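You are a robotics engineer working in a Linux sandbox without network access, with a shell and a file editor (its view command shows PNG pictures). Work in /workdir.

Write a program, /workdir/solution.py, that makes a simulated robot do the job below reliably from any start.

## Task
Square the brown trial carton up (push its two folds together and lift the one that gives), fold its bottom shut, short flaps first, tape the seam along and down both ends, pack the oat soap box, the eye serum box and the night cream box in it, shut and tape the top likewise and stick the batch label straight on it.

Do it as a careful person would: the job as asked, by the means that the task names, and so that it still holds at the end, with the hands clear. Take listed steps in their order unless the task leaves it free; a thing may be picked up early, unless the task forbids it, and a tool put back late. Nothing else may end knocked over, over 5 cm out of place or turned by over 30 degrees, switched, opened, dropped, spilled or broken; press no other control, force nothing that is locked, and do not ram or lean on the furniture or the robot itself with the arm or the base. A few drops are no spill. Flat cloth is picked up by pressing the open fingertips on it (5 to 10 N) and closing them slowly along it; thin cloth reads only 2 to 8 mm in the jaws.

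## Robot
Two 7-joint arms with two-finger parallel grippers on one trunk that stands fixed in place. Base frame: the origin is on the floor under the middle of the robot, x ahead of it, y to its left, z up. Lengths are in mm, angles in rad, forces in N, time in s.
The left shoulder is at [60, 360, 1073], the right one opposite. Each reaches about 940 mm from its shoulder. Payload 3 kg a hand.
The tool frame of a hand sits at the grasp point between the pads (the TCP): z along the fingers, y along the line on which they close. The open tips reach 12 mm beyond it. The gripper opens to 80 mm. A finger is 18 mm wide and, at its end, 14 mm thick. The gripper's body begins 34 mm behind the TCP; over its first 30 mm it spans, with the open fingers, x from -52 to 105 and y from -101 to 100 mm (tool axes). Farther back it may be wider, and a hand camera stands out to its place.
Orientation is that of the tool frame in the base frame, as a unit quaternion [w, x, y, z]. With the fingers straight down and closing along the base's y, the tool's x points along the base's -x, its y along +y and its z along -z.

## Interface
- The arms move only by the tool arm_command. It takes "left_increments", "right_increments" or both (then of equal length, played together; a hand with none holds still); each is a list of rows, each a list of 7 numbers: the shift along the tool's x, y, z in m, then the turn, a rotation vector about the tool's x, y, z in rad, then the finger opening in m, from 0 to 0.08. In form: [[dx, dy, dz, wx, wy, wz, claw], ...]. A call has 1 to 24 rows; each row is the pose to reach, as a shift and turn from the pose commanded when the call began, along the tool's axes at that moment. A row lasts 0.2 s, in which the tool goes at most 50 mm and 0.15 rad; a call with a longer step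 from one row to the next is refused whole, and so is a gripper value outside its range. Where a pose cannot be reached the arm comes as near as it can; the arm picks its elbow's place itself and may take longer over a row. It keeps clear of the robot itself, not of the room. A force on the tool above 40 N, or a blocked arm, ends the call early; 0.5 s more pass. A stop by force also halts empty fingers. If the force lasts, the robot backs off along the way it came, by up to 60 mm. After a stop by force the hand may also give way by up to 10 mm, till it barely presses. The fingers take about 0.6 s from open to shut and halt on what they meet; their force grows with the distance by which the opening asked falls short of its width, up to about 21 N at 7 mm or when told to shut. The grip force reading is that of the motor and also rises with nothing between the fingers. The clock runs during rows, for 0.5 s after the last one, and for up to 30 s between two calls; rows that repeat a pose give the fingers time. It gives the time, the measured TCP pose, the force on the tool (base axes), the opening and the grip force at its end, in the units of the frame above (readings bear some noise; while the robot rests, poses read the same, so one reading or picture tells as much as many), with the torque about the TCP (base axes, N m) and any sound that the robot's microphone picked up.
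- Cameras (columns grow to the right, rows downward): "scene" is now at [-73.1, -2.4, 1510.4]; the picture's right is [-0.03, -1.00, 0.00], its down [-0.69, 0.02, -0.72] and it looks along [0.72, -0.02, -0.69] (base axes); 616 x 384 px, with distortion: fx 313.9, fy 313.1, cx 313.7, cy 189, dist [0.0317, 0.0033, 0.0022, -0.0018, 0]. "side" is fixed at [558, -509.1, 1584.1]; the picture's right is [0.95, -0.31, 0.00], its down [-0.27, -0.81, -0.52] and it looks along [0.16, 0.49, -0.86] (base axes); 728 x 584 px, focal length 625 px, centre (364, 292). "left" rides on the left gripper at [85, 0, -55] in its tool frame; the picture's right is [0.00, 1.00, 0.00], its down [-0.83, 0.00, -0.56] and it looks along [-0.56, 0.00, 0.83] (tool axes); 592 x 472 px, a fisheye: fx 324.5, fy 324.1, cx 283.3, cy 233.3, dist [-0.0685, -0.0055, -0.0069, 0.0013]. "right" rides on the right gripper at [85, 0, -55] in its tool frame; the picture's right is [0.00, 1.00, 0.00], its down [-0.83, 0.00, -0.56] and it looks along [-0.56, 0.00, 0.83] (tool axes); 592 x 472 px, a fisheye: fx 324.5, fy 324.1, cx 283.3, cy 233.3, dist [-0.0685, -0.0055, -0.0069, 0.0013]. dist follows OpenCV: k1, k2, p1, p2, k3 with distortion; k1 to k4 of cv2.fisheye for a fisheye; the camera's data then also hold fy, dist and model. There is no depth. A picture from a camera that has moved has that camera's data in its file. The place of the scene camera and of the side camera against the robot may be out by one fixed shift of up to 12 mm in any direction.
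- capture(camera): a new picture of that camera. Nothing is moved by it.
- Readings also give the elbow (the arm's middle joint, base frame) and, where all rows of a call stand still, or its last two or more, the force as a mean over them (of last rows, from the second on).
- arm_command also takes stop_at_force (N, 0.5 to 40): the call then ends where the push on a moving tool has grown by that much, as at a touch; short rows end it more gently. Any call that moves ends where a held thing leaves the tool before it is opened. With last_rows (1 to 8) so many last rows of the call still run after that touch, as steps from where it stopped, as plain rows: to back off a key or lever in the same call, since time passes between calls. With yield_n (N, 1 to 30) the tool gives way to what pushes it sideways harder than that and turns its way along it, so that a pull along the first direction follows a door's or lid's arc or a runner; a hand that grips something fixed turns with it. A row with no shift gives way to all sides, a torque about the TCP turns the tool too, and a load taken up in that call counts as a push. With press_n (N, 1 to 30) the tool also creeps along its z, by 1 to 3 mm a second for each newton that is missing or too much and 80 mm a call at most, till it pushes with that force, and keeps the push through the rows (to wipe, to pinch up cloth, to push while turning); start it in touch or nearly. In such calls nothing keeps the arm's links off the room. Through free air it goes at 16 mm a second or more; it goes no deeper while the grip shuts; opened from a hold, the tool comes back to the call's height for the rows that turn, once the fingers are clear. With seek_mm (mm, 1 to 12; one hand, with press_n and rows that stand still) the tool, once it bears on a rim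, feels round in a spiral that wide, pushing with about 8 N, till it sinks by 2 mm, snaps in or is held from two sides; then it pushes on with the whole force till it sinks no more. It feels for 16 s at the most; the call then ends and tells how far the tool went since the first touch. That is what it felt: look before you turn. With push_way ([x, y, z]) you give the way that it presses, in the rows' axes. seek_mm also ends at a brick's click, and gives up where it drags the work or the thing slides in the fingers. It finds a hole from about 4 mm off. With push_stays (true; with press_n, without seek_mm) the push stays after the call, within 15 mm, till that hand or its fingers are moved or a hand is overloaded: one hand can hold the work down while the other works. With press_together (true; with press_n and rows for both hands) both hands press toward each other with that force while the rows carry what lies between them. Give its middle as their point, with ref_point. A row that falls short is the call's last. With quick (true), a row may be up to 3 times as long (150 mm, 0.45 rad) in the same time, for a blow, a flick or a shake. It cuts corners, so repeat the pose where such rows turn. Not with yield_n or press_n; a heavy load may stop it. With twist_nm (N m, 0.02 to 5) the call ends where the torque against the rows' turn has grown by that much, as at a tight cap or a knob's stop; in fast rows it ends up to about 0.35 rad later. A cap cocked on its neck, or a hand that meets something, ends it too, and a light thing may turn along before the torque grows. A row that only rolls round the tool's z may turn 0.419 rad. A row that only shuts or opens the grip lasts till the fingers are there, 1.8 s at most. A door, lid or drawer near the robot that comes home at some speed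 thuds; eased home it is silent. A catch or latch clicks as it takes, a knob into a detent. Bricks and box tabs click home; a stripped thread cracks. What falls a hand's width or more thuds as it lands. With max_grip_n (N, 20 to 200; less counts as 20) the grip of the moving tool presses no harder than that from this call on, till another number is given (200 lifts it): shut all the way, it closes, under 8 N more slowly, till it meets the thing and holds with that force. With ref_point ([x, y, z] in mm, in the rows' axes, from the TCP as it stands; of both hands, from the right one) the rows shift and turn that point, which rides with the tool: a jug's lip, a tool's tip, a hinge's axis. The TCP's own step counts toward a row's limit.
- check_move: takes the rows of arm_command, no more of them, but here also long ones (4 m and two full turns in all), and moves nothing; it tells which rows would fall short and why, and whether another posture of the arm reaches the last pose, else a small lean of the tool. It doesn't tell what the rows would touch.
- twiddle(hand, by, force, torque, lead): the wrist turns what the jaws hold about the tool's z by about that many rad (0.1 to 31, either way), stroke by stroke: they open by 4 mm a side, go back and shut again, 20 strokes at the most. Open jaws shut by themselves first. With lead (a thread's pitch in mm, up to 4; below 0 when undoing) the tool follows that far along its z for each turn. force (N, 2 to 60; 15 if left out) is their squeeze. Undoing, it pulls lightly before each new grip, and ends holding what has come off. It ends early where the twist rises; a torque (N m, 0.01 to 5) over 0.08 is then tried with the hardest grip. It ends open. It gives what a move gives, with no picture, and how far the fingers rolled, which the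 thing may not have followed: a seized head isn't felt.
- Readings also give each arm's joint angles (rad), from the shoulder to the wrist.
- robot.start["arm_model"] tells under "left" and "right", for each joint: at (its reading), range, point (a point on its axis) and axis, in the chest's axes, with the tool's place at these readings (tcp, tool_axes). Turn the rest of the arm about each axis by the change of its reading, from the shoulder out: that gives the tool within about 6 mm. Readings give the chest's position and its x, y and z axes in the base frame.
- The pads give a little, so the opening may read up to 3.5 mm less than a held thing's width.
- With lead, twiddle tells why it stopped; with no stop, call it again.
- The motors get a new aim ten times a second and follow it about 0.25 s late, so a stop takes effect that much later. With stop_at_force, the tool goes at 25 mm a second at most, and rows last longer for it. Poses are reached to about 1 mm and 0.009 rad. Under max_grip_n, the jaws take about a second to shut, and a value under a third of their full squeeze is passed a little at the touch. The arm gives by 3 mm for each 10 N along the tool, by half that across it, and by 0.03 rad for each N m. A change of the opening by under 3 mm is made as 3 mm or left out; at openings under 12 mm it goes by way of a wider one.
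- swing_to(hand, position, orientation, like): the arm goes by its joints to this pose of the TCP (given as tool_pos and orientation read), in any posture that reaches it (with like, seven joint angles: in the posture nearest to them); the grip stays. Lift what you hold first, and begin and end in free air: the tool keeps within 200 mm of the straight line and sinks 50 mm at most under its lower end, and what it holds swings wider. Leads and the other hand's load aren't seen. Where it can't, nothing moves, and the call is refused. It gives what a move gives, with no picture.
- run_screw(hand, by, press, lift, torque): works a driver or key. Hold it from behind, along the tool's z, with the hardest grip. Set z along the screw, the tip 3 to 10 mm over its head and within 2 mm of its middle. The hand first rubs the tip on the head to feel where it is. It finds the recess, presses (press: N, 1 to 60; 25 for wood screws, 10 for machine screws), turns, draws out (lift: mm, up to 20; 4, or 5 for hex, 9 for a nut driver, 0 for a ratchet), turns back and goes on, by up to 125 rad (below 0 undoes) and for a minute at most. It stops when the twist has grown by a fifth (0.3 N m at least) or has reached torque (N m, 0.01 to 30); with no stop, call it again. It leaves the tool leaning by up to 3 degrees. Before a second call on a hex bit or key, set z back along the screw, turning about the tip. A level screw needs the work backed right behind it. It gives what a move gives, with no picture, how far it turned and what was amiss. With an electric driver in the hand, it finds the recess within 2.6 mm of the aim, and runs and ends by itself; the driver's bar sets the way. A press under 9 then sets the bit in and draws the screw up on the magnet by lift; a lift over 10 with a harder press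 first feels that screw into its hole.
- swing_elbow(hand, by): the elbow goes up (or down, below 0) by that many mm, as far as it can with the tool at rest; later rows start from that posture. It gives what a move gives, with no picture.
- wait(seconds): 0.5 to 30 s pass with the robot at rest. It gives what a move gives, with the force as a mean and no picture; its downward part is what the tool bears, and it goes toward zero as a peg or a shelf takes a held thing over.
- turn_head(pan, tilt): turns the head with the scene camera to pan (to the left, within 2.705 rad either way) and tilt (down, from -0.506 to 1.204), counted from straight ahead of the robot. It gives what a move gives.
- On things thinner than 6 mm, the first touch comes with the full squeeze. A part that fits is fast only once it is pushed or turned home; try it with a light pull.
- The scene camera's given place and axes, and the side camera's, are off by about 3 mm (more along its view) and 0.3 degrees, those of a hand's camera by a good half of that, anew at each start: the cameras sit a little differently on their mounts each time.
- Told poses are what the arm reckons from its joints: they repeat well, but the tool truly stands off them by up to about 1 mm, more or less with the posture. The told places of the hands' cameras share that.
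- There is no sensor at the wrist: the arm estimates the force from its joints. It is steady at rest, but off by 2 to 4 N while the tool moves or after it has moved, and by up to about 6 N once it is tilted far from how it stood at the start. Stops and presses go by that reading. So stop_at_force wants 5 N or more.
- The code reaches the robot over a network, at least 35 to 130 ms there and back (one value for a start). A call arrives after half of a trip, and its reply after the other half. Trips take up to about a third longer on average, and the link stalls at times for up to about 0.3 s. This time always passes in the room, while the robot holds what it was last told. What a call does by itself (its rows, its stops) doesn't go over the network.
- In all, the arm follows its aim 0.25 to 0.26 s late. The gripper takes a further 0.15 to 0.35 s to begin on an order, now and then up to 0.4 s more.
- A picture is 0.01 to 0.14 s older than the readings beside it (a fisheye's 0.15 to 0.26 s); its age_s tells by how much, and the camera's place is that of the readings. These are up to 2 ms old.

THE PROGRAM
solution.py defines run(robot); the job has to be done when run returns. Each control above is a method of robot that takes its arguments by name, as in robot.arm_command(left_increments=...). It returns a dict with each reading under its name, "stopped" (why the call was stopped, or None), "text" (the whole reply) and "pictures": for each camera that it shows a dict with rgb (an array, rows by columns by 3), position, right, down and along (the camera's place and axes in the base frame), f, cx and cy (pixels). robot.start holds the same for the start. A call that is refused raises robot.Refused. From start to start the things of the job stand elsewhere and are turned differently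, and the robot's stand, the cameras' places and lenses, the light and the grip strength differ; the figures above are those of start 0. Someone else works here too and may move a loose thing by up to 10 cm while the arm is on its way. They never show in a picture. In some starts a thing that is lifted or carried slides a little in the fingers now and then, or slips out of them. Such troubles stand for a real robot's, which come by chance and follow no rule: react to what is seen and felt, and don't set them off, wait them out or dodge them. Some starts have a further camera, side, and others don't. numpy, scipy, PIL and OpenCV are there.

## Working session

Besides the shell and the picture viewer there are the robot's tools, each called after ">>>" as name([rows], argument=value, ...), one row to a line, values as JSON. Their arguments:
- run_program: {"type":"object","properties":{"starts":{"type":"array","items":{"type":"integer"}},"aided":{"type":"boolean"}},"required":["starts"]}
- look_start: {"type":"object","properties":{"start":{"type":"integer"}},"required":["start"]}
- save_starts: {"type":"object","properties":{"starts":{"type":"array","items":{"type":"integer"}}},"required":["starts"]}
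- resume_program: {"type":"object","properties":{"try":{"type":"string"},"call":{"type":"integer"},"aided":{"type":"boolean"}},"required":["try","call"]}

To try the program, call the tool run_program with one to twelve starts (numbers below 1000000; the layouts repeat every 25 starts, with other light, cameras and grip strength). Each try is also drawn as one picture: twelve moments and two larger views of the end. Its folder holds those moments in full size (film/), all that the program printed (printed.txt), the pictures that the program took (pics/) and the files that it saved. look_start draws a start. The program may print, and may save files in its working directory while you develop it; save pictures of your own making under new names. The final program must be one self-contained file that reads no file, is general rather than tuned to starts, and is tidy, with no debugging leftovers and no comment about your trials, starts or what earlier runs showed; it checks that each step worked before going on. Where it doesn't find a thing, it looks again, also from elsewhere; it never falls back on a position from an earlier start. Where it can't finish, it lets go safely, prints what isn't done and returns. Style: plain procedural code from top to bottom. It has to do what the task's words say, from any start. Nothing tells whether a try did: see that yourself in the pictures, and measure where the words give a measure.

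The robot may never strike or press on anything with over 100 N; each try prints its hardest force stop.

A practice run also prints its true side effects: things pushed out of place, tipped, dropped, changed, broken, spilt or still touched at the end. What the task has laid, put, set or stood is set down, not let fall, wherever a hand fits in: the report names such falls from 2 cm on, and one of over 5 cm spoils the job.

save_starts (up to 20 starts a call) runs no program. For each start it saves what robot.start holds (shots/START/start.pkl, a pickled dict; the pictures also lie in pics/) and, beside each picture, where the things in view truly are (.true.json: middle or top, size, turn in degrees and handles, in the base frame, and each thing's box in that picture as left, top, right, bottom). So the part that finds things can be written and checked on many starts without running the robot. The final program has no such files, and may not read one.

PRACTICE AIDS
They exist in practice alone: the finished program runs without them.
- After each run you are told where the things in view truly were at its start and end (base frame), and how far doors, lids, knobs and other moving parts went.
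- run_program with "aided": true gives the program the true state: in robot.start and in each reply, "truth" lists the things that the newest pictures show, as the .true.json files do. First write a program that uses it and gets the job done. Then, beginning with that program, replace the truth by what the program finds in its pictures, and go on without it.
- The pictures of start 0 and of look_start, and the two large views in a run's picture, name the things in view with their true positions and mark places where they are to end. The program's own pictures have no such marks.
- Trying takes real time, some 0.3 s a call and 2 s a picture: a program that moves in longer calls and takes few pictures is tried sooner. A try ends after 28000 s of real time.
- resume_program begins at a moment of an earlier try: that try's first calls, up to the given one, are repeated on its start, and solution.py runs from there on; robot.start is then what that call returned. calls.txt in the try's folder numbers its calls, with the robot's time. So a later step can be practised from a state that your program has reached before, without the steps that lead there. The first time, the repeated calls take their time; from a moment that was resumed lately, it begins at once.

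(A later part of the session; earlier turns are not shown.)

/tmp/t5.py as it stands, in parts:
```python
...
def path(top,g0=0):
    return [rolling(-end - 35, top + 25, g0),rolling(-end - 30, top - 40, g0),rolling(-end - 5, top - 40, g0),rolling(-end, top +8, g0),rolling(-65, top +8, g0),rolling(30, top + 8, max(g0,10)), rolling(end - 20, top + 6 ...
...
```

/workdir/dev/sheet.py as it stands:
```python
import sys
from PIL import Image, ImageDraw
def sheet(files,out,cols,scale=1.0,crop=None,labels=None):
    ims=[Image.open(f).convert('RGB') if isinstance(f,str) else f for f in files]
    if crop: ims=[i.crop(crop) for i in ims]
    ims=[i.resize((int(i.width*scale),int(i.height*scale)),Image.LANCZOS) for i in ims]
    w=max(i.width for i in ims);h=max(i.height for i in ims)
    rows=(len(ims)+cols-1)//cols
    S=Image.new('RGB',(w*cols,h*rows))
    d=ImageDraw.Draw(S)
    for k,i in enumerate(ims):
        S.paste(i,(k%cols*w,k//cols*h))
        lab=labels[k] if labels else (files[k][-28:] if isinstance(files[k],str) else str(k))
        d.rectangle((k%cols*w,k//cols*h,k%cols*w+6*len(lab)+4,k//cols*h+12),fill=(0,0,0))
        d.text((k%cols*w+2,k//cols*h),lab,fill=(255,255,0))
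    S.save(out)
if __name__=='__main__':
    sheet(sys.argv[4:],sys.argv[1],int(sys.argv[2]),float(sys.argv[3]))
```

```bash
cd /workdir; nproc; for s in 0 12 14 3; do echo "=== $s"; awk '/> tack_flaps/{n++} n==1' runs/074_start$s/log.txt | sed 's/| C \[[^|]*//' | head -22 | cut -c1-170; grep -B1 -m1 -A2 "gun up" runs/074_start$s/log.txt | cut -c1-170; done
```

```text
2
=== 0
> tack_flaps @229 t=476
    [hold] @231 r [594.9   2.5 921.5] e[ 1.4  0.5 10. ] F[-2.3 -4.5 19.5] g68.0
    T  @232 bb=90 bt=1 bw=92 fb=90 ft=0 lb=90 rb=90 rt=-0 rw=88 | inside [658.0, 54.0, 901.0] y-141 tNone
    roller @234 [ 21.4   0.8 929.6] e [-0.7  0.8  0.5] F [ 2.9 -1.4] M 0.11 T -0.04 g22.0 R [-3.6 20.3] 
    roller @235 [ 20.2  -0.  922. ] e [-1.9 -0.   2.9] F [1.6 0.9] M -0.28 T -0.35 g21.9 R [-3.3 20.1] 
    roller @236 [ 20.7   0.9 921.6] e [-3.4  0.9  5.5] F [2.6 5.5] M -0.74 T -0.74 g21.9 R [-3.5 20.3] 
    roller @237 [ 22.3   0.2 918.9] e [-3.8  0.2  5.8] F [2.8 5.7] M -0.85 T -0.82 g22.2 R [-3.8 20.7] 
    roller @238 [ 22.8  -0.2 917.9] e [-5.3 -0.2  7.8] F [3.1 7.7] M -0.92 T -1.03 g22.4 R [-3.3 20.3] 
    roller @239 [ 24.3  -0.5 915.7] e [-5.8 -0.5  8.6] F [2.1 7.8] M -1.09 T -1.22 g22.6 R [-3.4 20.3] 
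    roller @240 [ 25.4  -1.3 912.3] e [-6.7 -1.3  8.2] F [0.8 7.8] M -1.14 T -1.26 g23.2 R [-3.  19.9] 
    TROUBLE tape_shut the tape does not take 240
    T trouble @241 bb=90 bt=1 bw=92 fb=90 ft=0 lb=90 rb=90 rt=-0 rw=88 | inside [657.0, 54.0, 901.0] y-141 tNone
> lay_gun_down @244 t=500
> take_gun @253 t=523
    white [669.5 314.5   0.3] 0.96 ([675.0, 315.0, 805.0], -90.0, 0)
    gun [718.7 493.5  11.4] 0.94 ([764.0, 520.0, 759.0], 11.0, 0)
    [deep] @262 l [718.8 493.  743.6] e[ 0.1 -0.5  0.4] F[-0.1  0.5  3.5] g40.1
    [gun up] @266 l [718.6 493.4 769.5] e[-0.1 -0.1 -0.5] F[-0.3  0.5 -2.9] g22.0
        gun in hand [-51.7  16.7  -9.8] [array([ 41.6,  -0.2, -20.3])]
    fit [652.5  50.9  39.1] 0.966
    T  @274 bb=53 bw=92 fb=53 lb=89 lt=0 lw=88 rb=89 rw=88 | mid [655.5  52.  856. ] az 38.7 | inside [657.0, 54.0, 901.0] y-141 tNone
    [deep] @218 l [718.1 493.7 743.3] e[0.1 0.1 0.1] F[-0.9  0.7  3. ] g39.9
    [gun up] @222 l [717.4 494.1 770.2] e[-0.6  0.5  0.2] F[ 0.8 -0.2 -4.5] g22.0
        gun in hand [-50.9  17.3 -10.1] [array([ 42.3,   0.2, -19.5])]
    fit [655.5  52.2  39. ] 0.968
=== 12
> tack_flaps @230 t=476
    [hold] @232 r [597.2   3.4 921.7] e[ 0.6  0.9 10.2] F[-2.3 -0.2 17.4] g68.5
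    T  @233 bb=90 bt=1 bw=92 fb=90 ft=1 lb=90 rb=90 rt=-0 rw=88 | inside [662.0, 55.0, 901.0] y-142 tNone
    roller @235 [ 21.4   0.4 929.3] e [-0.7  0.4  0.2] F [ 0.9 -2.5] M 0.34 T 0.00 g21.8 R [-1.2 16.7] 
    roller @236 [ 19.9  -0.5 923.4] e [-2.2 -0.5  4.3] F [1.5 3.4] M -0.44 T -0.54 g21.8 R [-0.8 16.8] 
    roller @237 [ 20.   -0.3 922.9] e [-4.1 -0.3  6.8] F [0.8 6.5] M -0.63 T -0.88 g21.8 R [-0.3 16.7] 
    roller @238 [ 21.   -0.3 921.3] e [-5.1 -0.3  8.2] F [0.4 7.2] M -0.93 T -1.15 g22.2 R [-1.  17.2] 
    roller @239 [ 22.6  -0.6 918.1] e [-5.5 -0.6  8. ] F [1.1 7.2] M -0.89 T -1.23 g22.6 R [-0.4 16.5] 
    roller @240 [ 24.7  -0.7 916.3] e [-5.4 -0.7  9.2] F [1.3 7.4] M -0.77 T -1.23 g22.6 R [-0.8 16.8] 
    roller @241 [ 26.2  -1.3 912.6] e [-5.9 -1.3  8.5] F [1.8 7.4] M -1.02 T -1.28 g23.3 R [-0.9 17. ] 
    TROUBLE tape_shut the tape does not take 241
    T trouble @242 bb=90 bt=1 bw=92 fb=90 ft=1 lb=90 rb=90 rt=-0 rw=88 | inside [662.0, 55.0, 901.0] y-142 tNone
> lay_gun_down @245 t=500
> take_gun @254 t=524
    white [748.9 456.2  -3.5] 0.95 ([757.0, 457.0, 805.0], -93.0, 0)
    gun [716.5 641.6  10.7] 0.94 ([765.0, 669.0, 759.0], 10.0, 0)
    [deep] @263 l [717.3 641.9 743.7] e[0.8 0.3 0.5] F[0.8 0.  2.4] g40.0
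    [gun up] @267 l [716.1 641.4 769.5] e[-0.4 -0.2 -0.5] F[ 0.9 -0.7 -5.3] g21.8
        gun in hand [-51.9  17.4 -15.7] [array([ 41.8,   0.3, -15.3])]
    fit [627.1 150.3  79.4] 0.952
    T  @275 bb=53 bw=92 fb=51 lb=89 lt=0 lw=88 rb=89 rw=88 | mid [626.  155.5 856. ] az 78.6 | inside [626.0, 158.0, 901.0] y-101 tNone
    [deep] @219 l [715.8 641.4 743.8] e[ 0.3 -0.1  0.6] F[ 1.7 -0.8  1.8] g40.0
    [gun up] @223 l [714.8 641.1 769.9] e[-0.7 -0.4 -0.1] F[ 0.7  0.8 -4.5] g21.8
        gun in hand [-52.2  17.7 -15.3] [array([ 41.5,   0.4, -14.9])]
    fit [659.5  51.6  38. ] 0.972
=== 14
> tack_flaps @255 t=518
    [hold] @257 r [627.6   2.5 922.1] e[ 1.4  0.7 10.6] F[-3.  -1.1 16.3] g68.5
    T  @258 bb=90 bt=1 bw=90 fb=90 ft=1 lb=90 rb=90 rt=-0 rw=90 | inside [690.0, 54.0, 901.0] y-142 tNone
    roller @260 [ 22.3   0.8 929.2] e [0.2 0.8 0. ] F [-0.  -7.1] M 0.09 T 0.04 g22.0 R [-1.8 15.6] 
    roller @261 [ 17.7  -0.3 925.2] e [-4.4 -0.3  6. ] F [1.2 1.9] M -0.47 T -0.81 g22.0 R [-1.1 15. ] 
    roller @262 [ 18.6  -0.5 924.2] e [-5.4 -0.5  8.1] F [0.1 3.1] M -0.81 T -0.99 g22.0 R [-1.3 15.5] 
    roller @263 [ 20.6  -0.9 922.4] e [-5.5 -0.9  9.3] F [1.2 4. ] M -0.88 T -1.08 g22.0 R [-1.  15.4] 
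    roller @264 [ 22.7  -0.9 919.4] e [-5.4 -0.9  9.3] F [0.9 4.1] M -0.93 T -1.14 g22.6 R [-1.3 15.6] 
    roller @265 [ 24.1  -0.9 915.7] e [-6.  -0.9  8.6] F [0.9 3.6] M -1.01 T -1.23 g22.9 R [-0.4 14.7] 
    roller @266 [ 25.8  -1.  913.2] e [-6.3 -1.   9.1] F [0.5 3.5] M -1.09 T -1.23 g23.2 R [-1.2 15.3] 
    TROUBLE tape_shut the tape does not take 266
    T trouble @267 bb=90 bt=1 bw=90 fb=90 ft=1 lb=90 rb=90 rt=-0 rw=90 | inside [690.0, 54.0, 901.0] y-142 tNone
> lay_gun_down @270 t=542
   ** 271 heard: thud
> take_gun @279 t=566
    white [703.6 311.4  -2.4] 0.97 ([713.0, 311.0, 805.0], -93.0, 0)
    gun [763.8 494.3  11.4] 0.95 ([814.0, 521.0, 759.0], 11.0, 0)
    [deep] @288 l [763.4 493.9 743.3] e[-0.4 -0.4  0.1] F[-0.8 -0.6  0.4] g40.0
    [gun up] @292 l [763.5 493.9 770.5] e[-0.3 -0.4  0.5] F[-2.7  0.1 -1.7] g22.0
        gun in hand [-54.2  18.8 -15.9] [array([ 39.2,   0.8, -15.3])]
    T  @300  | inside [295.0, 72.0, 79.0] y82 tNone
    T  @303  | inside [295.0, 72.0, 79.0] y82 tNone
    [deep] @244 l [762.9 494.4 742.8] e[-0.1  0.1 -0.4] F[ 0.5  0.3 -0.8] g39.7
    [gun up] @248 l [762.2 494.1 770.3] e[-0.8 -0.2  0.3] F[-1.3  1.4 -3.9] g22.0
        gun in hand [-54.3  19.  -15.9] [array([ 39.7,   1.5, -15.5])]
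    fit [689.   51.1  38.1] 0.98
=== 3
> tack_flaps @230 t=480
    [hold] @232 r [633.3   1.7 921.1] e[1.4 0.5 9.6] F[-2.8 -2.9 14.6] g68.5
    T  @233 bb=90 bw=92 fb=90 ft=0 lb=90 lw=88 rb=90 rt=-0 rw=88 | mid [694.   51.5 856. ] az 39.0 | inside [696.0, 54.0, 901.0] y-141 tNone
    roller @235 [ 22.    0.4 929.1] e [-0.1  0.4  0. ] F [-0.3 -2.6] M 0.16 T 0.06 g22.0 R [-4.3 13.8] 
    roller @236 [ 20.6   0.2 920.7] e [-1.5  0.2  1.6] F [0.9 0.4] M -0.01 T -0.21 g21.9 R [-4.3 14. ] rip
    roller @237 [100.4   0.9 919.8] e [-3.7  0.9  6.1] F [-1.8  6. ] M -0.97 T -0.86 g21.9 R [-3.6 13.7] rip rip
    roller @238 [129.7   0.7 894.1] e [-0.4  0.7  0.2] F [-0.1 -2.4] M 0.18 T -0.05 g22.0 R [-4.9 14.3] 
    roller @239 [123.4   1.6 896.3] e [ 5.   1.6 -2.6] F [ 5.8 -1.1] M 0.67 T 0.74 g22.2 R [-4.4 13.4] rip
    roller @240 [118.9   1.7 901.3] e [ 4.9  1.7 -2.6] F [ 5.4 -0.9] M 0.78 T 0.75 g22.7 R [-4.9 14.2] 
    roller @241 [115.2   0.5 905.9] e [ 5.5  0.5 -3.3] F [ 6.3 -2.3] M 0.85 T 0.91 g23.2 R [-5.6 14.6] 
    roller @242 [111.4   0.8 910.9] e [ 5.9  0.8 -3.6] F [ 4.9 -3. ] M 0.94 T 0.95 g23.8 R [-5.7 14.1] 
    roller @243 [107.3   1.1 916.4] e [ 5.7  1.1 -3.6] F [ 5.7 -2.7] M 1.10 T 1.00 g24.5 R [-6.  13.7] 
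    roller @244 [107.6   1.8 888.8] e [ 6.   1.8 -3.2] F [ 5.6 -1.6] M 0.84 T 0.92 g24.5 R [-4.6 13.9] rip rip
    T  @245 bb=90 bw=92 fb=90 ft=1 lb=90 lw=88 rb=90 rt=-0 rw=88 | mid [694.  52. 856.] az 39.2 | inside [696.0, 54.0, 901.0] y-141 tNone
    roller @246 [101.3   0.5 883.1] e [ 4.7  0.5 -2.8] F [ 4.9 -2.8] M 0.81 T 0.83 g24.8 R [-4.9 14.5] 
   ** 247 heard: snap
    roller @247 [101.7   0.8 881.5] e [ 6.4  0.8 -2.1] F [ 6.2 -2.9] M 0.87 T 0.89 g24.8 R [-4.9 14.5] snap
    roller @248 [140.8  -0.  970.8] e [ 0.4 -0.   0.6] F [-0.  -3.2] M 0.18 T 0.03 g22.3 R [-3.2 13.1] 
        gun in hand [-52.2  15.6 -14.9] [array([ 42.4,   0.8, -16.9])]
    T tacked @251 bb=90 bw=92 fb=90 ft=1 lb=90 lw=88 rb=90 rt=-0 rw=88 | mid [694.  52. 856.] az 39.2 | inside [696.0, 54.0, 901.0] y-141 tNone
> tape_seam @251 t=516
    [side] @253 r [734.5  -1.  923.2] e[ 0.4 -0.4 10.3] F[-3.5 -4.5 18.8] g0.0
    [deep] @219 l [768.9 532.2 743.5] e[ 0.3 -0.1  0.3] F[-1.2  0.2  1.8] g39.8
    [gun up] @223 l [768.  532.4 769.1] e[-0.6  0.1 -0.9] F[-1.8  0.1 -4.1] g22.0
        gun in hand [-49.1  17.6 -16.2] [array([ 44.9,   0.1, -15.6])]
    fit [693.9  51.5  39.1] 0.974
```

```bash
cd /workdir; for d in runs/05[0-9]_* runs/06* runs/074*; do [ -f $d/log.txt ] && grep -q "gun in hand" $d/log.txt && { echo "== $d"; grep -E "\[deep\] @[0-9]+ l.*g(39|40)|gun in hand" $d/log.txt | cut -c1-110 | head -5; }; done 2>/dev/null | head -90; grep -h "grip " runs/074*/log.txt | head -12
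```

```text
== runs/063_start0
        gun in hand [-51.7  12.7 -16.5] [[853.0, 214.0, 1181.0]]
        gun in hand [-51.4  13.4 -17.4] [[815.0, 184.0, 1160.0]]
== runs/064_start0
        gun in hand [-51.9  11.6 -17.6] [[852.0, 213.0, 1182.0]]
        gun in hand [-53.4   9.4 -16.4] [[849.0, 211.0, 1182.0]]
        gun in hand [-57.6   8.2 -15.4] [[848.0, 210.0, 1180.0]]
        gun in hand [-61.3   6.8 -15.7] [[846.0, 208.0, 1176.0]]
== runs/065_start0
        gun in hand [-60.9   6.5 -17.2] [[847.0, 209.0, 1176.0]]
== runs/067_start7
    [deep] @216 l [709.7 636.1 742.6] e[0.4 0.1 1.5] F[-0.9  0.   4.7] g40.7
        gun in hand [-58.4  14.9  -7.2] [[849.0, 199.0, 1173.0]]
        gun in hand [-69.2  13.6  -6.9] [[846.0, 196.0, 1166.0]]
        gun in hand [-79.4  14.7  -4.8] [[841.0, 191.0, 1157.0]]
== runs/068_start7
    [deep] @216 l [709.6 636.7 742.4] e[0.3 0.5 1.3] F[-0.9  0.8  4. ] g40.7
        gun in hand [-50.2  17.4 -15.3] [array([ 42.6,   0.3, -16.3])]
        gun in hand [-50.8  17.1 -14.9] [array([ 42.6,  -0.3, -16.1])]
    [deep] @238 l [709.1 637.2 742.6] e[-0.   0.1  0. ] F[-0.5  0.3  2.4] g40.0
        gun in hand [-50.2  16.7 -16. ] [array([ 42.9,  -0.6, -16.4])]
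== runs/069_start7
    [deep] @464 l [711.9 639.3 743.3] e[0.1 0.2 0.1] F[ 0.6 -0.9  0.9] g40.0
        gun in hand [-50.2  17.6 -15.8] [array([ 43.3,   0. , -15.8])]
        gun in hand [-51.4  15.9 -15.8] [array([ 42.8,   1.2, -16.3])]
        gun in hand [-53.8  12.9 -15.5] [array([ 40.8,   3.3, -16.3])]
== runs/074_start0
    [deep] @218 l [718.1 493.7 743.3] e[0.1 0.1 0.1] F[-0.9  0.7  3. ] g39.9
        gun in hand [-50.9  17.3 -10.1] [array([ 42.3,   0.2, -19.5])]
    [deep] @262 l [718.8 493.  743.6] e[ 0.1 -0.5  0.4] F[-0.1  0.5  3.5] g40.1
        gun in hand [-51.7  16.7  -9.8] [array([ 41.6,  -0.2, -20.3])]
    [deep] @307 l [719.6 494.  743. ] e[ 0.3  0.4 -0.2] F[0.2 0.2 3. ] g40.1
== runs/074_start12
    [deep] @219 l [715.8 641.4 743.8] e[ 0.3 -0.1  0.6] F[ 1.7 -0.8  1.8] g40.0
        gun in hand [-52.2  17.7 -15.3] [array([ 41.5,   0.4, -14.9])]
    [deep] @263 l [717.3 641.9 743.7] e[0.8 0.3 0.5] F[0.8 0.  2.4] g40.0
        gun in hand [-51.9  17.4 -15.7] [array([ 41.8,   0.3, -15.3])]
    [deep] @302 l [718.4 638.  743.6] e[ 0.4 -0.1  0.4] F[ 1.3 -0.8  1.1] g40.0
== runs/074_start14
    [deep] @244 l [762.9 494.4 742.8] e[-0.1  0.1 -0.4] F[ 0.5  0.3 -0.8] g39.7
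        gun in hand [-54.3  19.  -15.9] [array([ 39.7,   1.5, -15.5])]
    [deep] @288 l [763.4 493.9 743.3] e[-0.4 -0.4  0.1] F[-0.8 -0.6  0.4] g40.0
        gun in hand [-54.2  18.8 -15.9] [array([ 39.2,   0.8, -15.3])]
    [deep] @326 l [764.6 494.2 743.4] e[ 0.3 -0.1  0.2] F[-0.9  1.2  1.3] g40.0
== runs/074_start3
    [deep] @219 l [768.9 532.2 743.5] e[ 0.3 -0.1  0.3] F[-1.2  0.2  1.8] g39.8
        gun in hand [-49.1  17.6 -16.2] [array([ 44.9,   0.1, -15.6])]
        gun in hand [-52.2  15.6 -14.9] [array([ 42.4,   0.8, -16.9])]
        gun in hand [-58.4  14.3 -14.4] [array([ 36. ,   1.1, -17.5])]
    grip 16.1
    grip 16.8
    grip 20.4
    grip 20.2
    grip 27.8
    grip 26.4
    grip 24.5
    grip 27.7
    grip 18.5
    grip 18.8
    grip 32.1
    grip 15.8
```

```bash
cd /workdir; awk '/def take_gun/,/def lay_gun_down/' runs/058_start0/solution.py; awk '/def tack_flaps/,/def tape_seam/' runs/058_start0/solution.py; awk '/> tack_flaps/{n++} n==1' runs/058_start0/log.txt | head -8 | cut -c1-170
```

```text
def take_gun():
    """Takes the gun deep in the left hand, with the palm on its handle."""
    find_label()
    for _ in range(6):
        gun = find_gun()
        S.setdefault("gun home", gun)
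        grasp = on_handle(gun, TABLE + TIP)
        if room(hand_points(grasp, 40), [S["feeder"]]) < 6 or not in_reach("left", grasp):
            drag_gun(free_place(gun))
            continue
        travel("left", on_handle(gun, TABLE + 90), 930, claw=40)
        feel("left", grasp[0] - 1.5 * UP)
        show("deep", "left")  #DEV
        if measured("left")[0][2] < grasp[0][2] + 4.5:
            move("left", claw=0)
            if holds_gun() and not attempt({"left": [on_handle(gun, TABLE + 40)]}, step=6) and holds_gun():
                show("gun up", "left")  #DEV
                S["held"]["left"] = "gun"
                return follow({"left": [on_handle(gun, 900), *gun_ready()]}, turn=0.1)
        move("left", claw=40)
        move("left", *on_handle(gun, TABLE + 100), step=20)
    raise RuntimeError("the tape gun could not be picked up")


def lay_gun_down():
def tack_flaps(top):
    """Holds the long flaps down and tapes the far half of the seam, so that they stay shut by themselves.

    Returns the height at which the roller presses on the seam.
    """
    travel("right", astride(top + 90), top + 150, claw=70)
    follow({"right": [astride(top + 60), astride(top - 7)]}, step=8)
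    show("hold", "right"); peek()  #DEV
    follow({"left": [rolling(40, top + 110, 45, 120), rolling(25, top + 50, 45)]}, turn=0.1)
    roll((25, top + 18, 45), step=10)
    low = top + 6 - 3 * set_roller([(25 + 2 * k, top + 8 - 3 * k, 45) for k in range(6)])
    roll_to_far_end(top, low, 45)
    follow({"right": [astride(top + 50)]}, step=15)
    peek("tacked")  #DEV
    return low


def tape_seam(top, low):
> tack_flaps @226 t=468
    [hold] @228 r [595.8  10.5 922.6] e[0.6 1.  8.1] F[-1.  -0.3 14.8] g67.6
    T  @229 bb=88 bt=1 bw=91 fb=88 ft=0 lb=90 rb=90 rt=-0 rw=89 | C [611.0, 119.0, 856.0] y-142 t90 | inside [658.0, 58.0, 901.0] y-142 tNone
    roller @231 [ 22.    0.7 929.3] aim [ 22.1   0.  929.1] F [ 1.3  2.2 -1.3] g22.0 R [-0.3  0.1 13.8] []
    roller @232 [ 21.3   0.5 920.7] aim [ 22.1   0.  919.1] F [2.4 1.8 0.5] g22.0 R [ 0.2 -0.  13.1] []
    roller @233 [ 21.3   0.3 920.6] aim [ 24.1   0.  916.1] F [3.5 1.8 4.8] g21.9 R [ 0.2 -0.  13.1] ['rip']
    roller @234 [ 99.6   0.8 918.2] aim [102.1  -0.  914.4] F [0.7 2.1 3.3] g22.0 R [ 0.7 -0.1 12.9] ['rip', 'rip']
    roller @235 [113.7   0.6 894.9] aim [111.1  -0.  897. ] F [ 5.6  1.2 -2.3] g23.0 R [-1.2  0.1 13.1] []
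```

```bash
cd /workdir; awk '/^STEP 9/{n++} n==1' runs/074_start3/log.txt | sed 's/| C \[[^|]*//' | cut -c1-190 | head -50; awk '/> tape_seam/{n++} n==1' runs/074_start3/log.txt | head -42 | cut -c1-150; ls runs/074_start3/pics | grep png | tail -12
```

```text
STEP 9 open out its top @358 t=768
    fit [ 704.9 -143.4   90.2] 0.973
    fit [ 659.8 -143.6   90.3] 0.973
    T  @361 bt=1 bw=92 ft=0 lt=0 rt=-0 | inside [706.0, -142.0, 738.0] y-90 tNone
STEP 10 pack the oat soap box @361 t=772
    fit [ 662.1 -143.9   90.3] 0.974
    T  @364 bt=1 bw=92 ft=0 lt=0 rt=-0 | inside [706.0, -142.0, 738.0] y-90 tNone
    inside oat soap box []
> take_box @366 t=776
    box oat soap box (array([ 670.7, -456.9]), 180, 52.0) true ([670.0, -458.0, 745.0], 0.0, 0)
    grip 31.5
> stow @373 t=790
    [over] @376 r [ 638.4 -143.   795.7] e[0.3 1.1 0.7] F[-1.5  0.9  1. ] g49.7
    [set] @377 r [ 638.5 -143.2  793.4] e[0.4 0.9 0. ] F[-0.1  1.6 -3.3] g49.7
    TROUBLE pack the oat soap box does not go down into the carton 377
    T trouble @378 bb=90 bt=-7 bw=92 fb=90 ft=-13 lb=90 lw=88 rb=90 rt=-0 rw=88 | mid [ 658. -136.  785.] az 97.2 | inside [657.0, -133.0, 740.0] y-83 tNone
   ** 383 heard: thud
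   !! 383 stopped in row 12 (right hand): the force on the tool passed its limit at 55 N (the readings are from after the stop); the commanded pose is now the m
Stopped: a move was stopped (stopped in row 12 (right hand): the force on the tool passed its limit at 55 N (the readings are from after the stop); the commanded pose is now the measured one
   !! 387 stopped in row 12 (right hand): the force on the tool passed its limit at 53 N (the readings are from after the stop); the commanded pose is now the m
The hands could not be taken clear: a move was stopped (stopped in row 12 (right hand): the force on the tool passed its limit at 53 N (the readings are from after the stop); the commanded p
END @387 t=826.1 real=1152
> tape_seam @251 t=516
    [side] @253 r [734.5  -1.  923.2] e[ 0.4 -0.4 10.3] F[-3.5 -4.5 18.8] g0.0
    T  @254 bb=90 bw=92 fb=90 lb=90 lt=0 lw=88 rb=90 rt=-0 rw=88 | mid [694.5  51.5 856. ] az 39.2 | C [648.0, 113.0, 856.0] y-141 t90 | inside [697.0
    roller @255 [-141.9   -0.5  959.1] e [-0.  -0.5  0.1] F [-0.3 -1.7] M -0.05 T -0.01 g22.0 R [-4.4 18.8] 
    roller @256 [-137.1    0.6  863.7] e [1.2 0.6 0.6] F [ 0.1 -0.8] M -0.02 T 0.08 g22.0 R [-5.6 19.5] 
    roller @257 [-125.4    0.1  863.1] e [-4.8  0.1  0.5] F [-4.  -2.2] M -0.63 T -0.67 g22.0 R [-4.1 18.6] 
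    roller @258 [-122.2   -0.7  862. ] e [-8.4 -0.7 -0.3] F [-4.5 -1.9] M -0.96 T -0.94 g22.1 R [-2.3 18.4] rip
    roller @259 [-117.    -0.2  862. ] e [-10.   -0.2  -0.1] F [-5.3 -2.3] M -1.03 T -1.27 g22.4 R [-1.1 18. ] 
    roller @260 [-111.7   -0.6  862.1] e [-11.5  -0.6  -0.2] F [-4.9 -2.5] M -1.15 T -1.42 g22.9 R [-0.9 17.9] 
    roller @261 [-103.9   -0.3  862.5] e [-10.4  -0.3  -0.2] F [-5.5 -0.9] M -1.15 T -1.34 g23.7 R [-0.6 17.8] 
    roller @262 [-97.4  -1.  862.2] e [-10.7  -1.   -1.1] F [-6.7 -1.8] M -1.17 T -1.32 g24.3 R [-0.2 17.9] 
    roller @263 [-97.1  -0.9 905.1] e [-10.4  -0.9  -1.2] F [-6.1 -3.9] M -1.18 T -1.28 g24.3 R [ 0.5 17.9] rip rip
    roller @265 [-109.4   -0.2  927.7] e [ 0.4 -0.2 -0.1] F [-1.5 -1.5] M 0.09 T 0.05 g22.0 R [-0.1 18.2] 
    roller @266 [ -7.   -0.3 923.1] e [-4.2 -0.3  6.3] F [-0.6  5.8] M -0.98 T -1.05 g22.0 R [ 0.4 18.4] rip rip rip rip
    T  @267 bb=90 bw=92 fb=90 lb=90 lt=0 lw=88 rb=90 rt=-0 rw=88 | mid [696.   52.5 856. ] az 39.0 | C [650.0, 114.0, 856.0] y-141 t90 | inside [698.0
    roller @268 [ 99.4  -0.  921. ] e [-4.8 -0.   7.2] F [-1.   7.1] M -1.05 T -1.11 g22.2 R [-0.7 18.9] rip rip rip
    roller @269 [130.7   0.8 894.2] e [0.6 0.8 0.3] F [ 1.6 -2.7] M 0.38 T 0.18 g22.1 R [-0.7 18.9] rip
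    roller @270 [121.6   0.3 897.4] e [ 3.1  0.3 -1.5] F [ 4.8 -1.9] M 0.75 T 0.58 g23.1 R [-0.1 18. ] rip
    roller @271 [117.9   1.2 902.1] e [ 3.9  1.2 -1.8] F [ 4.2 -2.9] M 0.96 T 0.69 g23.7 R [-0.9 19. ] 
    roller @272 [113.8   0.4 907. ] e [ 4.1  0.4 -2.1] F [ 6.1 -1.6] M 0.99 T 0.77 g24.3 R [-0.9 18.6] 
    roller @273 [110.3   1.  911.6] e [ 4.8  1.  -3. ] F [ 5.6 -1.5] M 1.01 T 0.85 g24.9 R [-1.  18.9] 
    roller @274 [106.9   1.4 916.7] e [ 5.3  1.4 -3.4] F [ 6.3 -1.3] M 1.08 T 0.95 g25.6 R [-1.2 18.6] 
    roller @275 [107.    2.1 889.4] e [ 5.4  2.1 -2.7] F [ 6.2 -0.7] M 0.94 T 0.82 g25.6 R [-1.1 18.7] rip
    T  @276 bb=90 bw=92 fb=90 lb=90 lt=0 lw=88 rb=90 rt=-0 rw=88 | mid [695.5  52.5 856. ] az 39.2 | C [649.0, 114.0, 856.0] y-141 t90 | inside [698.0
   ** 277 heard: snap
    roller @277 [100.8   0.4 883.6] e [ 4.2  0.4 -2.3] F [ 4.2 -4.3] M 0.76 T 0.57 g25.7 R [-1.  18.7] snap
    roller @278 [140.9   0.4 970.6] e [0.5 0.4 0.3] F [-0.7 -2.5] M 0.03 T 0.11 g22.5 R [-1.  18.4] 
        gun in hand [-58.4  14.3 -14.4] [array([ 36. ,   1.1, -17.5])]
> lay_gun_down @280 t=569
    fit [697.   55.   38.7] 0.975
    T  @294 bb=90 bw=92 fb=90 lb=90 lw=88 rb=90 rw=88 | mid [694.5  52.5 856. ] az 39.2 | C [648.0, 114.0, 856.0] y-141 t90 | inside [697.0, 54.0, 901
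    tape seen 1.00 min 0.17 med 0.21
    tape seen 1.00 min 0.21 med 0.21
    tape seen 1.00 min 0.19 med 0.20
STEP 7 slide the carton clear @306 t=626
    fit [697.4  55.5  38.8] 0.973
    T  @310 bb=90 bw=92 fb=90 lb=90 lw=88 rb=90 rw=88 | mid [694.5  52.5 856. ] az 39.2 | C [648.0, 114.0, 856.0] y-141 t90 | inside [697.0, 54.0, 901
    [vice] @317 l [792.6 134.9 895. ] e[ 2.   4.5 -0.1] F[5.6 7.5 1.2] g70.4
    [vice] @317 r [603.7 -21.8 894.8] e[-0.5 -2.5 -0.3] F[-4.3 -6.   1.2] g70.5
    fit [705.6   1.9  90.7] 0.962
    T  @326 bb=90 bw=92 fb=90 lb=90 lw=88 rb=90 rw=88 | mid [705.   1. 856.] az 91.5 | C [628.0, 2.0, 856.0] y-88 t90 | inside [704.0, 4.0, 901.0] y-8
STEP 8 turn it upright @326 t=687
348_left.png
355_right.png
372_right.png
380_side.png
389_right.png
397_side.png
406_right.png
409_right.png
412_right.png
414_right.png
417_right.png
427_side.png
```

```bash
cd /workdir; ls runs/074_start0/pics | grep png | tail -32 | tr '\n' ' '; grep -c . runs/074_start0/log.txt; grep -n "rip" runs/074_start0/log.txt runs/074_start12/log.txt runs/074_start14/log.txt | head; awk '/> tack_flaps/{n++} n==1' runs/067_start7/log.txt | head -14 | cut -c1-150; grep -h "box " runs/074*/log.txt | cut -c1-130 | head -60 | awk '{print}' | sed 's/array//; s/  */ /g' | head -40
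```

```text
141_side.png 148_right.png 156_side.png 167_right.png 170_right.png 181_right.png 200_right.png 203_right.png 215_side.png 223_side.png 232_right.png 235_scene.png 238_left.png 241_scene.png 244_left.png 253_left.png 262_scene.png 268_right.png 271_side.png 281_side.png 297_left.png 300_left.png 309_scene.png 316_right.png 319_side.png 329_side.png 345_left.png 348_left.png 356_scene.png 363_right.png 366_side.png 376_side.png 181
runs/074_start0/log.txt:9:    grip 16.1
runs/074_start0/log.txt:14:    grip 16.8
runs/074_start0/log.txt:19:    grip 20.4
runs/074_start12/log.txt:9:    grip 20.2
runs/074_start12/log.txt:14:    grip 27.8
runs/074_start12/log.txt:19:    grip 26.4
runs/074_start14/log.txt:9:    grip 24.5
runs/074_start14/log.txt:18:    grip 27.7
runs/074_start14/log.txt:24:    grip 18.5
runs/074_start14/log.txt:30:    grip 18.8
> tack_flaps @228 t=472
    [hold] @230 r [588.    8.7 921.9] e[ 1.5  0.3 10.4] F[-1.5 -0.8 16.3] g68.5
    T  @231 bb=90 bw=92 fb=90 ft=1 lb=90 lw=88 rb=90 rt=-0 rw=88 | mid [653.5  55.  856.5] az 36.1 | C [610.0, 119.0, 856.0] y-144 t90 | inside [656.0
    roller @233 [ 21.6   0.  928.9] e [-0.5  0.  -0.2] F [ 1.4 -6.3] M 0.39 T 0.01 g21.8 R [-5.  16.7] 
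    roller @234 [ 20.   -0.2 921.3] e [-2.1 -0.2  2.2] F [-0.3 -1.4] M -0.07 T -0.31 g21.8 R [-4.5 16.4] 
    roller @235 [ 19.8   0.2 921.1] e [-4.3  0.2  5. ] F [ 1.5 -0.2] M -0.49 T -0.77 g21.8 R [-4.8 16.5] rip
    roller @236 [ 97.    0.  918.8] e [-7.2  0.   8.1] F [0.  5.1] M -1.17 T -1.25 g22.2 R [-4.3 16.1] rip
    roller @237 [131.5  -0.2 903.5] e [ 1.4 -0.2 -0.4] F [ 1.6 -6.7] M 0.20 T 0.23 g21.8 R [-4.6 16.5] rip
    roller @238 [114.8   2.1 922.7] e [ 9.3  2.1 -1.9] F [14.5 -1.3] M 1.45 T 1.07 g22.6 R [-9.6 17.4] rip
    roller @239 [100.6   0.1 929.5] e [-1.   0.1 -0.5] F [ 1.1 -6.7] M 0.15 T 0.02 g22.9 R [-6.1 17.5] 
    roller @240 [ 97.7  -0.6 935.4] e [-0.1 -0.6 -0.4] F [ 2.1 -6. ] M 0.28 T 0.09 g22.6 R [-6.3 17. ] 
    roller @241 [ 93.7  -0.4 942.5] e [-0.6 -0.4  1. ] F [ 2.1 -4.3] M 0.30 T -0.00 g22.6 R [-6.6 17.6] 
    roller @242 [ 90.3   0.1 947.5] e [-0.7  0.1  0.1] F [ 1.4 -6. ] M 0.28 T 0.04 g22.6 R [-6.6 17.4] 
    roller @243 [ 87.4  -1.2 953.5] e [-0.4 -1.2  0.1] F [ 2.  -4.5] M 0.34 T 0.07 g22.6 R [-6.3 16.8] 
 box oat soap box (([ 604. , -347.8]), 163, 52.0) true ([609.0, -346.0, 745.0], 164.0, 0)
 box eye serum box (([ 822.2, -208.3]), 37, 34.0) true ([826.0, -206.0, 747.0], -142.0, 0)
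 box night cream box (([ 748.6, -374.8]), 30, 52.0) true ([751.0, -374.0, 750.0], -60.0, 0)
> take_box @14 t=17
 box night cream box (([ 748.8, -376.3]), 30, 52.0) true ([751.0, -374.0, 750.0], -60.0, 0)
 park night cream box [ 748.8 -376.3 761. ] lean [ 0. 0. -57.] -> [ 711. -513. 730.]
 box night cream box (([ 710.1, -515.2]), 90, 52.0) true ([714.0, -513.0, 750.0], -90.0, 0)
> take_box @27 t=38
 box oat soap box (([ 604.4, -346.8]), 163, 52.0) true ([609.0, -346.0, 745.0], 164.0, 0)
 park oat soap box [ 604.4 -346.8 751. ] lean [ 0. 0. -57.] -> [ 621. -513. 730.]
 box oat soap box (([ 620.3, -515.3]), 179, 52.0) true ([626.0, -513.0, 745.0], -180.0, 0)
> take_box @40 t=59
 box eye serum box (([ 824. , -208.5]), 37, 34.0) true ([826.0, -206.0, 747.0], -142.0, 0)
 park eye serum box [ 824. -208.5 755. ] lean [ 0. 0. -57.] -> [ 811. -513. 730.]
 box eye serum box (([ 812.3, -514.5]), 180, 34.0) true ([815.0, -513.0, 747.0], -180.0, 0)
 box oat soap box (([673.2, -71.9]), 145, 52.0) true ([674.0, -72.0, 745.0], 146.0, 0)
 box eye serum box (([585.3, -73.6]), 87, 34.0) true ([587.0, -73.0, 747.0], -93.0, 0)
 box night cream box (([ 642.4, -244.3]), 135, 52.0) true ([644.0, -243.0, 750.0], -134.0, 0)
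> take_box @14 t=18
 box night cream box (([ 643. , -244.5]), 46, 52.0) true ([644.0, -243.0, 750.0], -134.0, 0)
 park night cream box [ 643. -244.5 761. ] lean [ 0. 0. -57.] -> [ 714. -363. 730.]
 box night cream box (([ 714.1, -363.2]), 90, 52.0) true ([716.0, -363.0, 750.0], -180.0, 0)
> take_box @27 t=38
 box eye serum box (([588. , -73.3]), 87, 34.0) true ([587.0, -73.0, 747.0], -93.0, 0)
 park eye serum box [586.7 -98.3 756. ] lean [ 0.5 9.9 -56.1] -> [ 814. -363. 730.]
 box eye serum box (([ 814.2, -363.2]), 180, 34.0) true ([815.0, -363.0, 747.0], -180.0, 0)
> take_box @40 t=61
 box oat soap box (([676.6, -72.1]), 146, 52.0) true ([674.0, -72.0, 745.0], 146.0, 0)
 park oat soap box [676.6 -72.1 751. ] lean [ 0. 0. -57.] -> [ 624. -363. 730.]
 box oat soap box (([ 623.8, -363.7]), 179, 52.0) true ([627.0, -363.0, 745.0], 0.0, 0)
 box oat soap box (([ 766.4, -398.6]), 134, 52.0) true ([766.0, -399.0, 745.0], -45.0, 0)
 box eye serum box (([ 888.5, -245.1]), 36, 34.0) true ([888.0, -244.0, 747.0], 36.0, 0)
 box night cream box (([ 670.5, -263.6]), 28, 52.0) true ([671.0, -263.0, 750.0], -152.0, 0)
> take_box @14 t=17
 box oat soap box (([ 764.9, -398.3]), 133, 52.0) true ([766.0, -399.0, 745.0], -45.0, 0)
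 park oat soap box [ 764.9 -398.3 751. ] lean [ 0. 0. -57.] -> [ 657. -510. 730.]
 box oat soap box (([ 657.9, -509. ]), 180, 52.0) true ([659.0, -509.0, 745.0], 1.0, 0)
> take_box @27 t=38
 box night cream box (([ 670.8, -262.9]), 28, 52.0) true ([671.0, -263.0, 750.0], -152.0, 0)
 box night cream box (([ 670.9, -262.6]), 117, 52.0) true ([671.0, -262.0, 750.0], -152.0, 0)
```

```bash
cd /workdir; python3 - <<'E'
import sys; sys.path.insert(0,'dev')
from sheet import sheet
p='runs/074_start0/pics/'
sheet([p+'281_side.png',p+'319_side.png',p+'376_side.png'],'/tmp/a.png',3,1.5,crop=(330,130,680,420))
E
```

```text
(no output)
```

View /tmp/a.png

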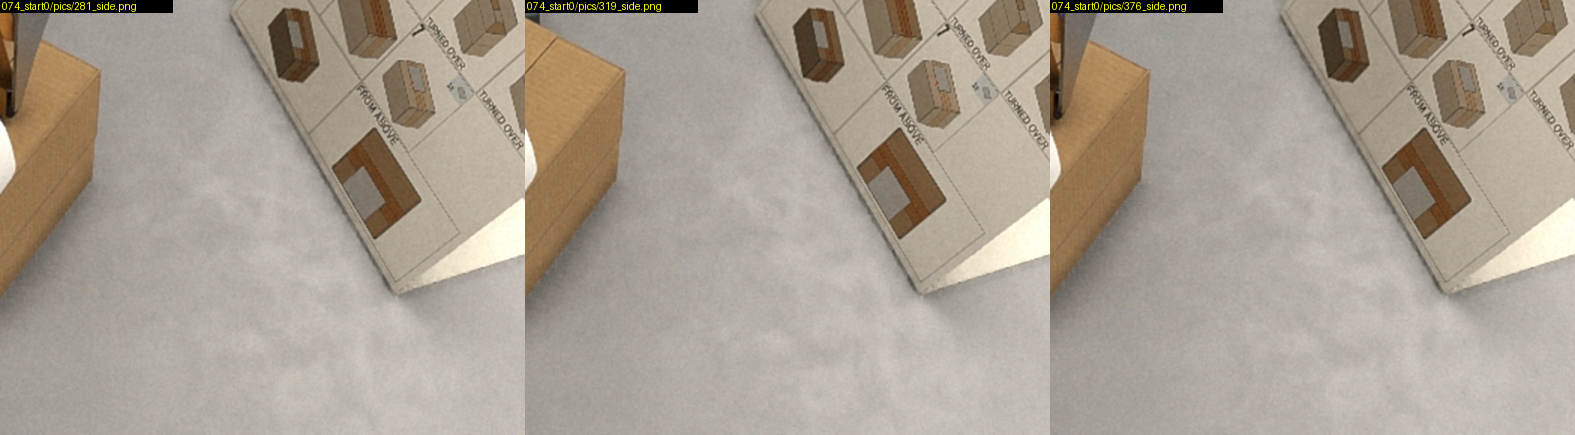

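```bash
cd /workdir; python3 - <<'E'
import sys; sys.path.insert(0,'dev')
from sheet import sheet
p='runs/074_start0/pics/'
sheet([p+'281_side.png',p+'376_side.png','runs/074_start12/pics/'+sorted(f for f in __import__('os').listdir('runs/074_start12/pics') if f.endswith('png') and f>'275')[0]],'/tmp/a.png',3,1.5,crop=(150,20,480,340))
E
```

```text
(no output)
```

View /tmp/a.png

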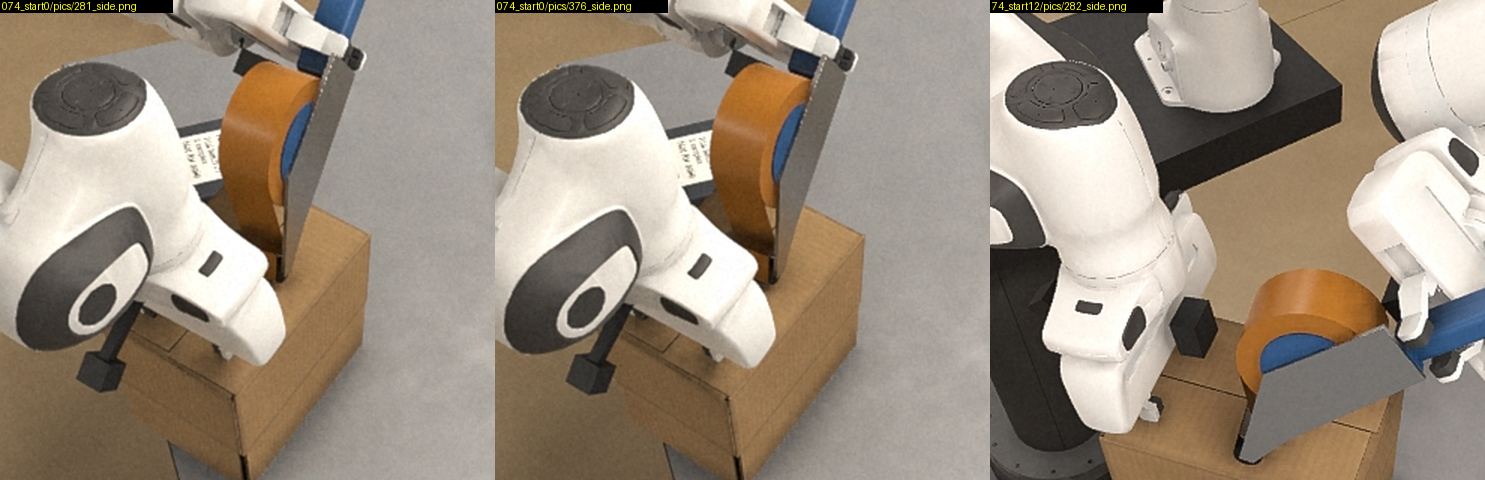

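```bash
cd /workdir/src; ./mk.py dev '
survey(); S["carton"]=(vec(700,-100,TABLE),90.0)
take_gun()
snapshot("left"); gun_in_hand()
lay_gun_down()
'
```

```text
(no output)
```

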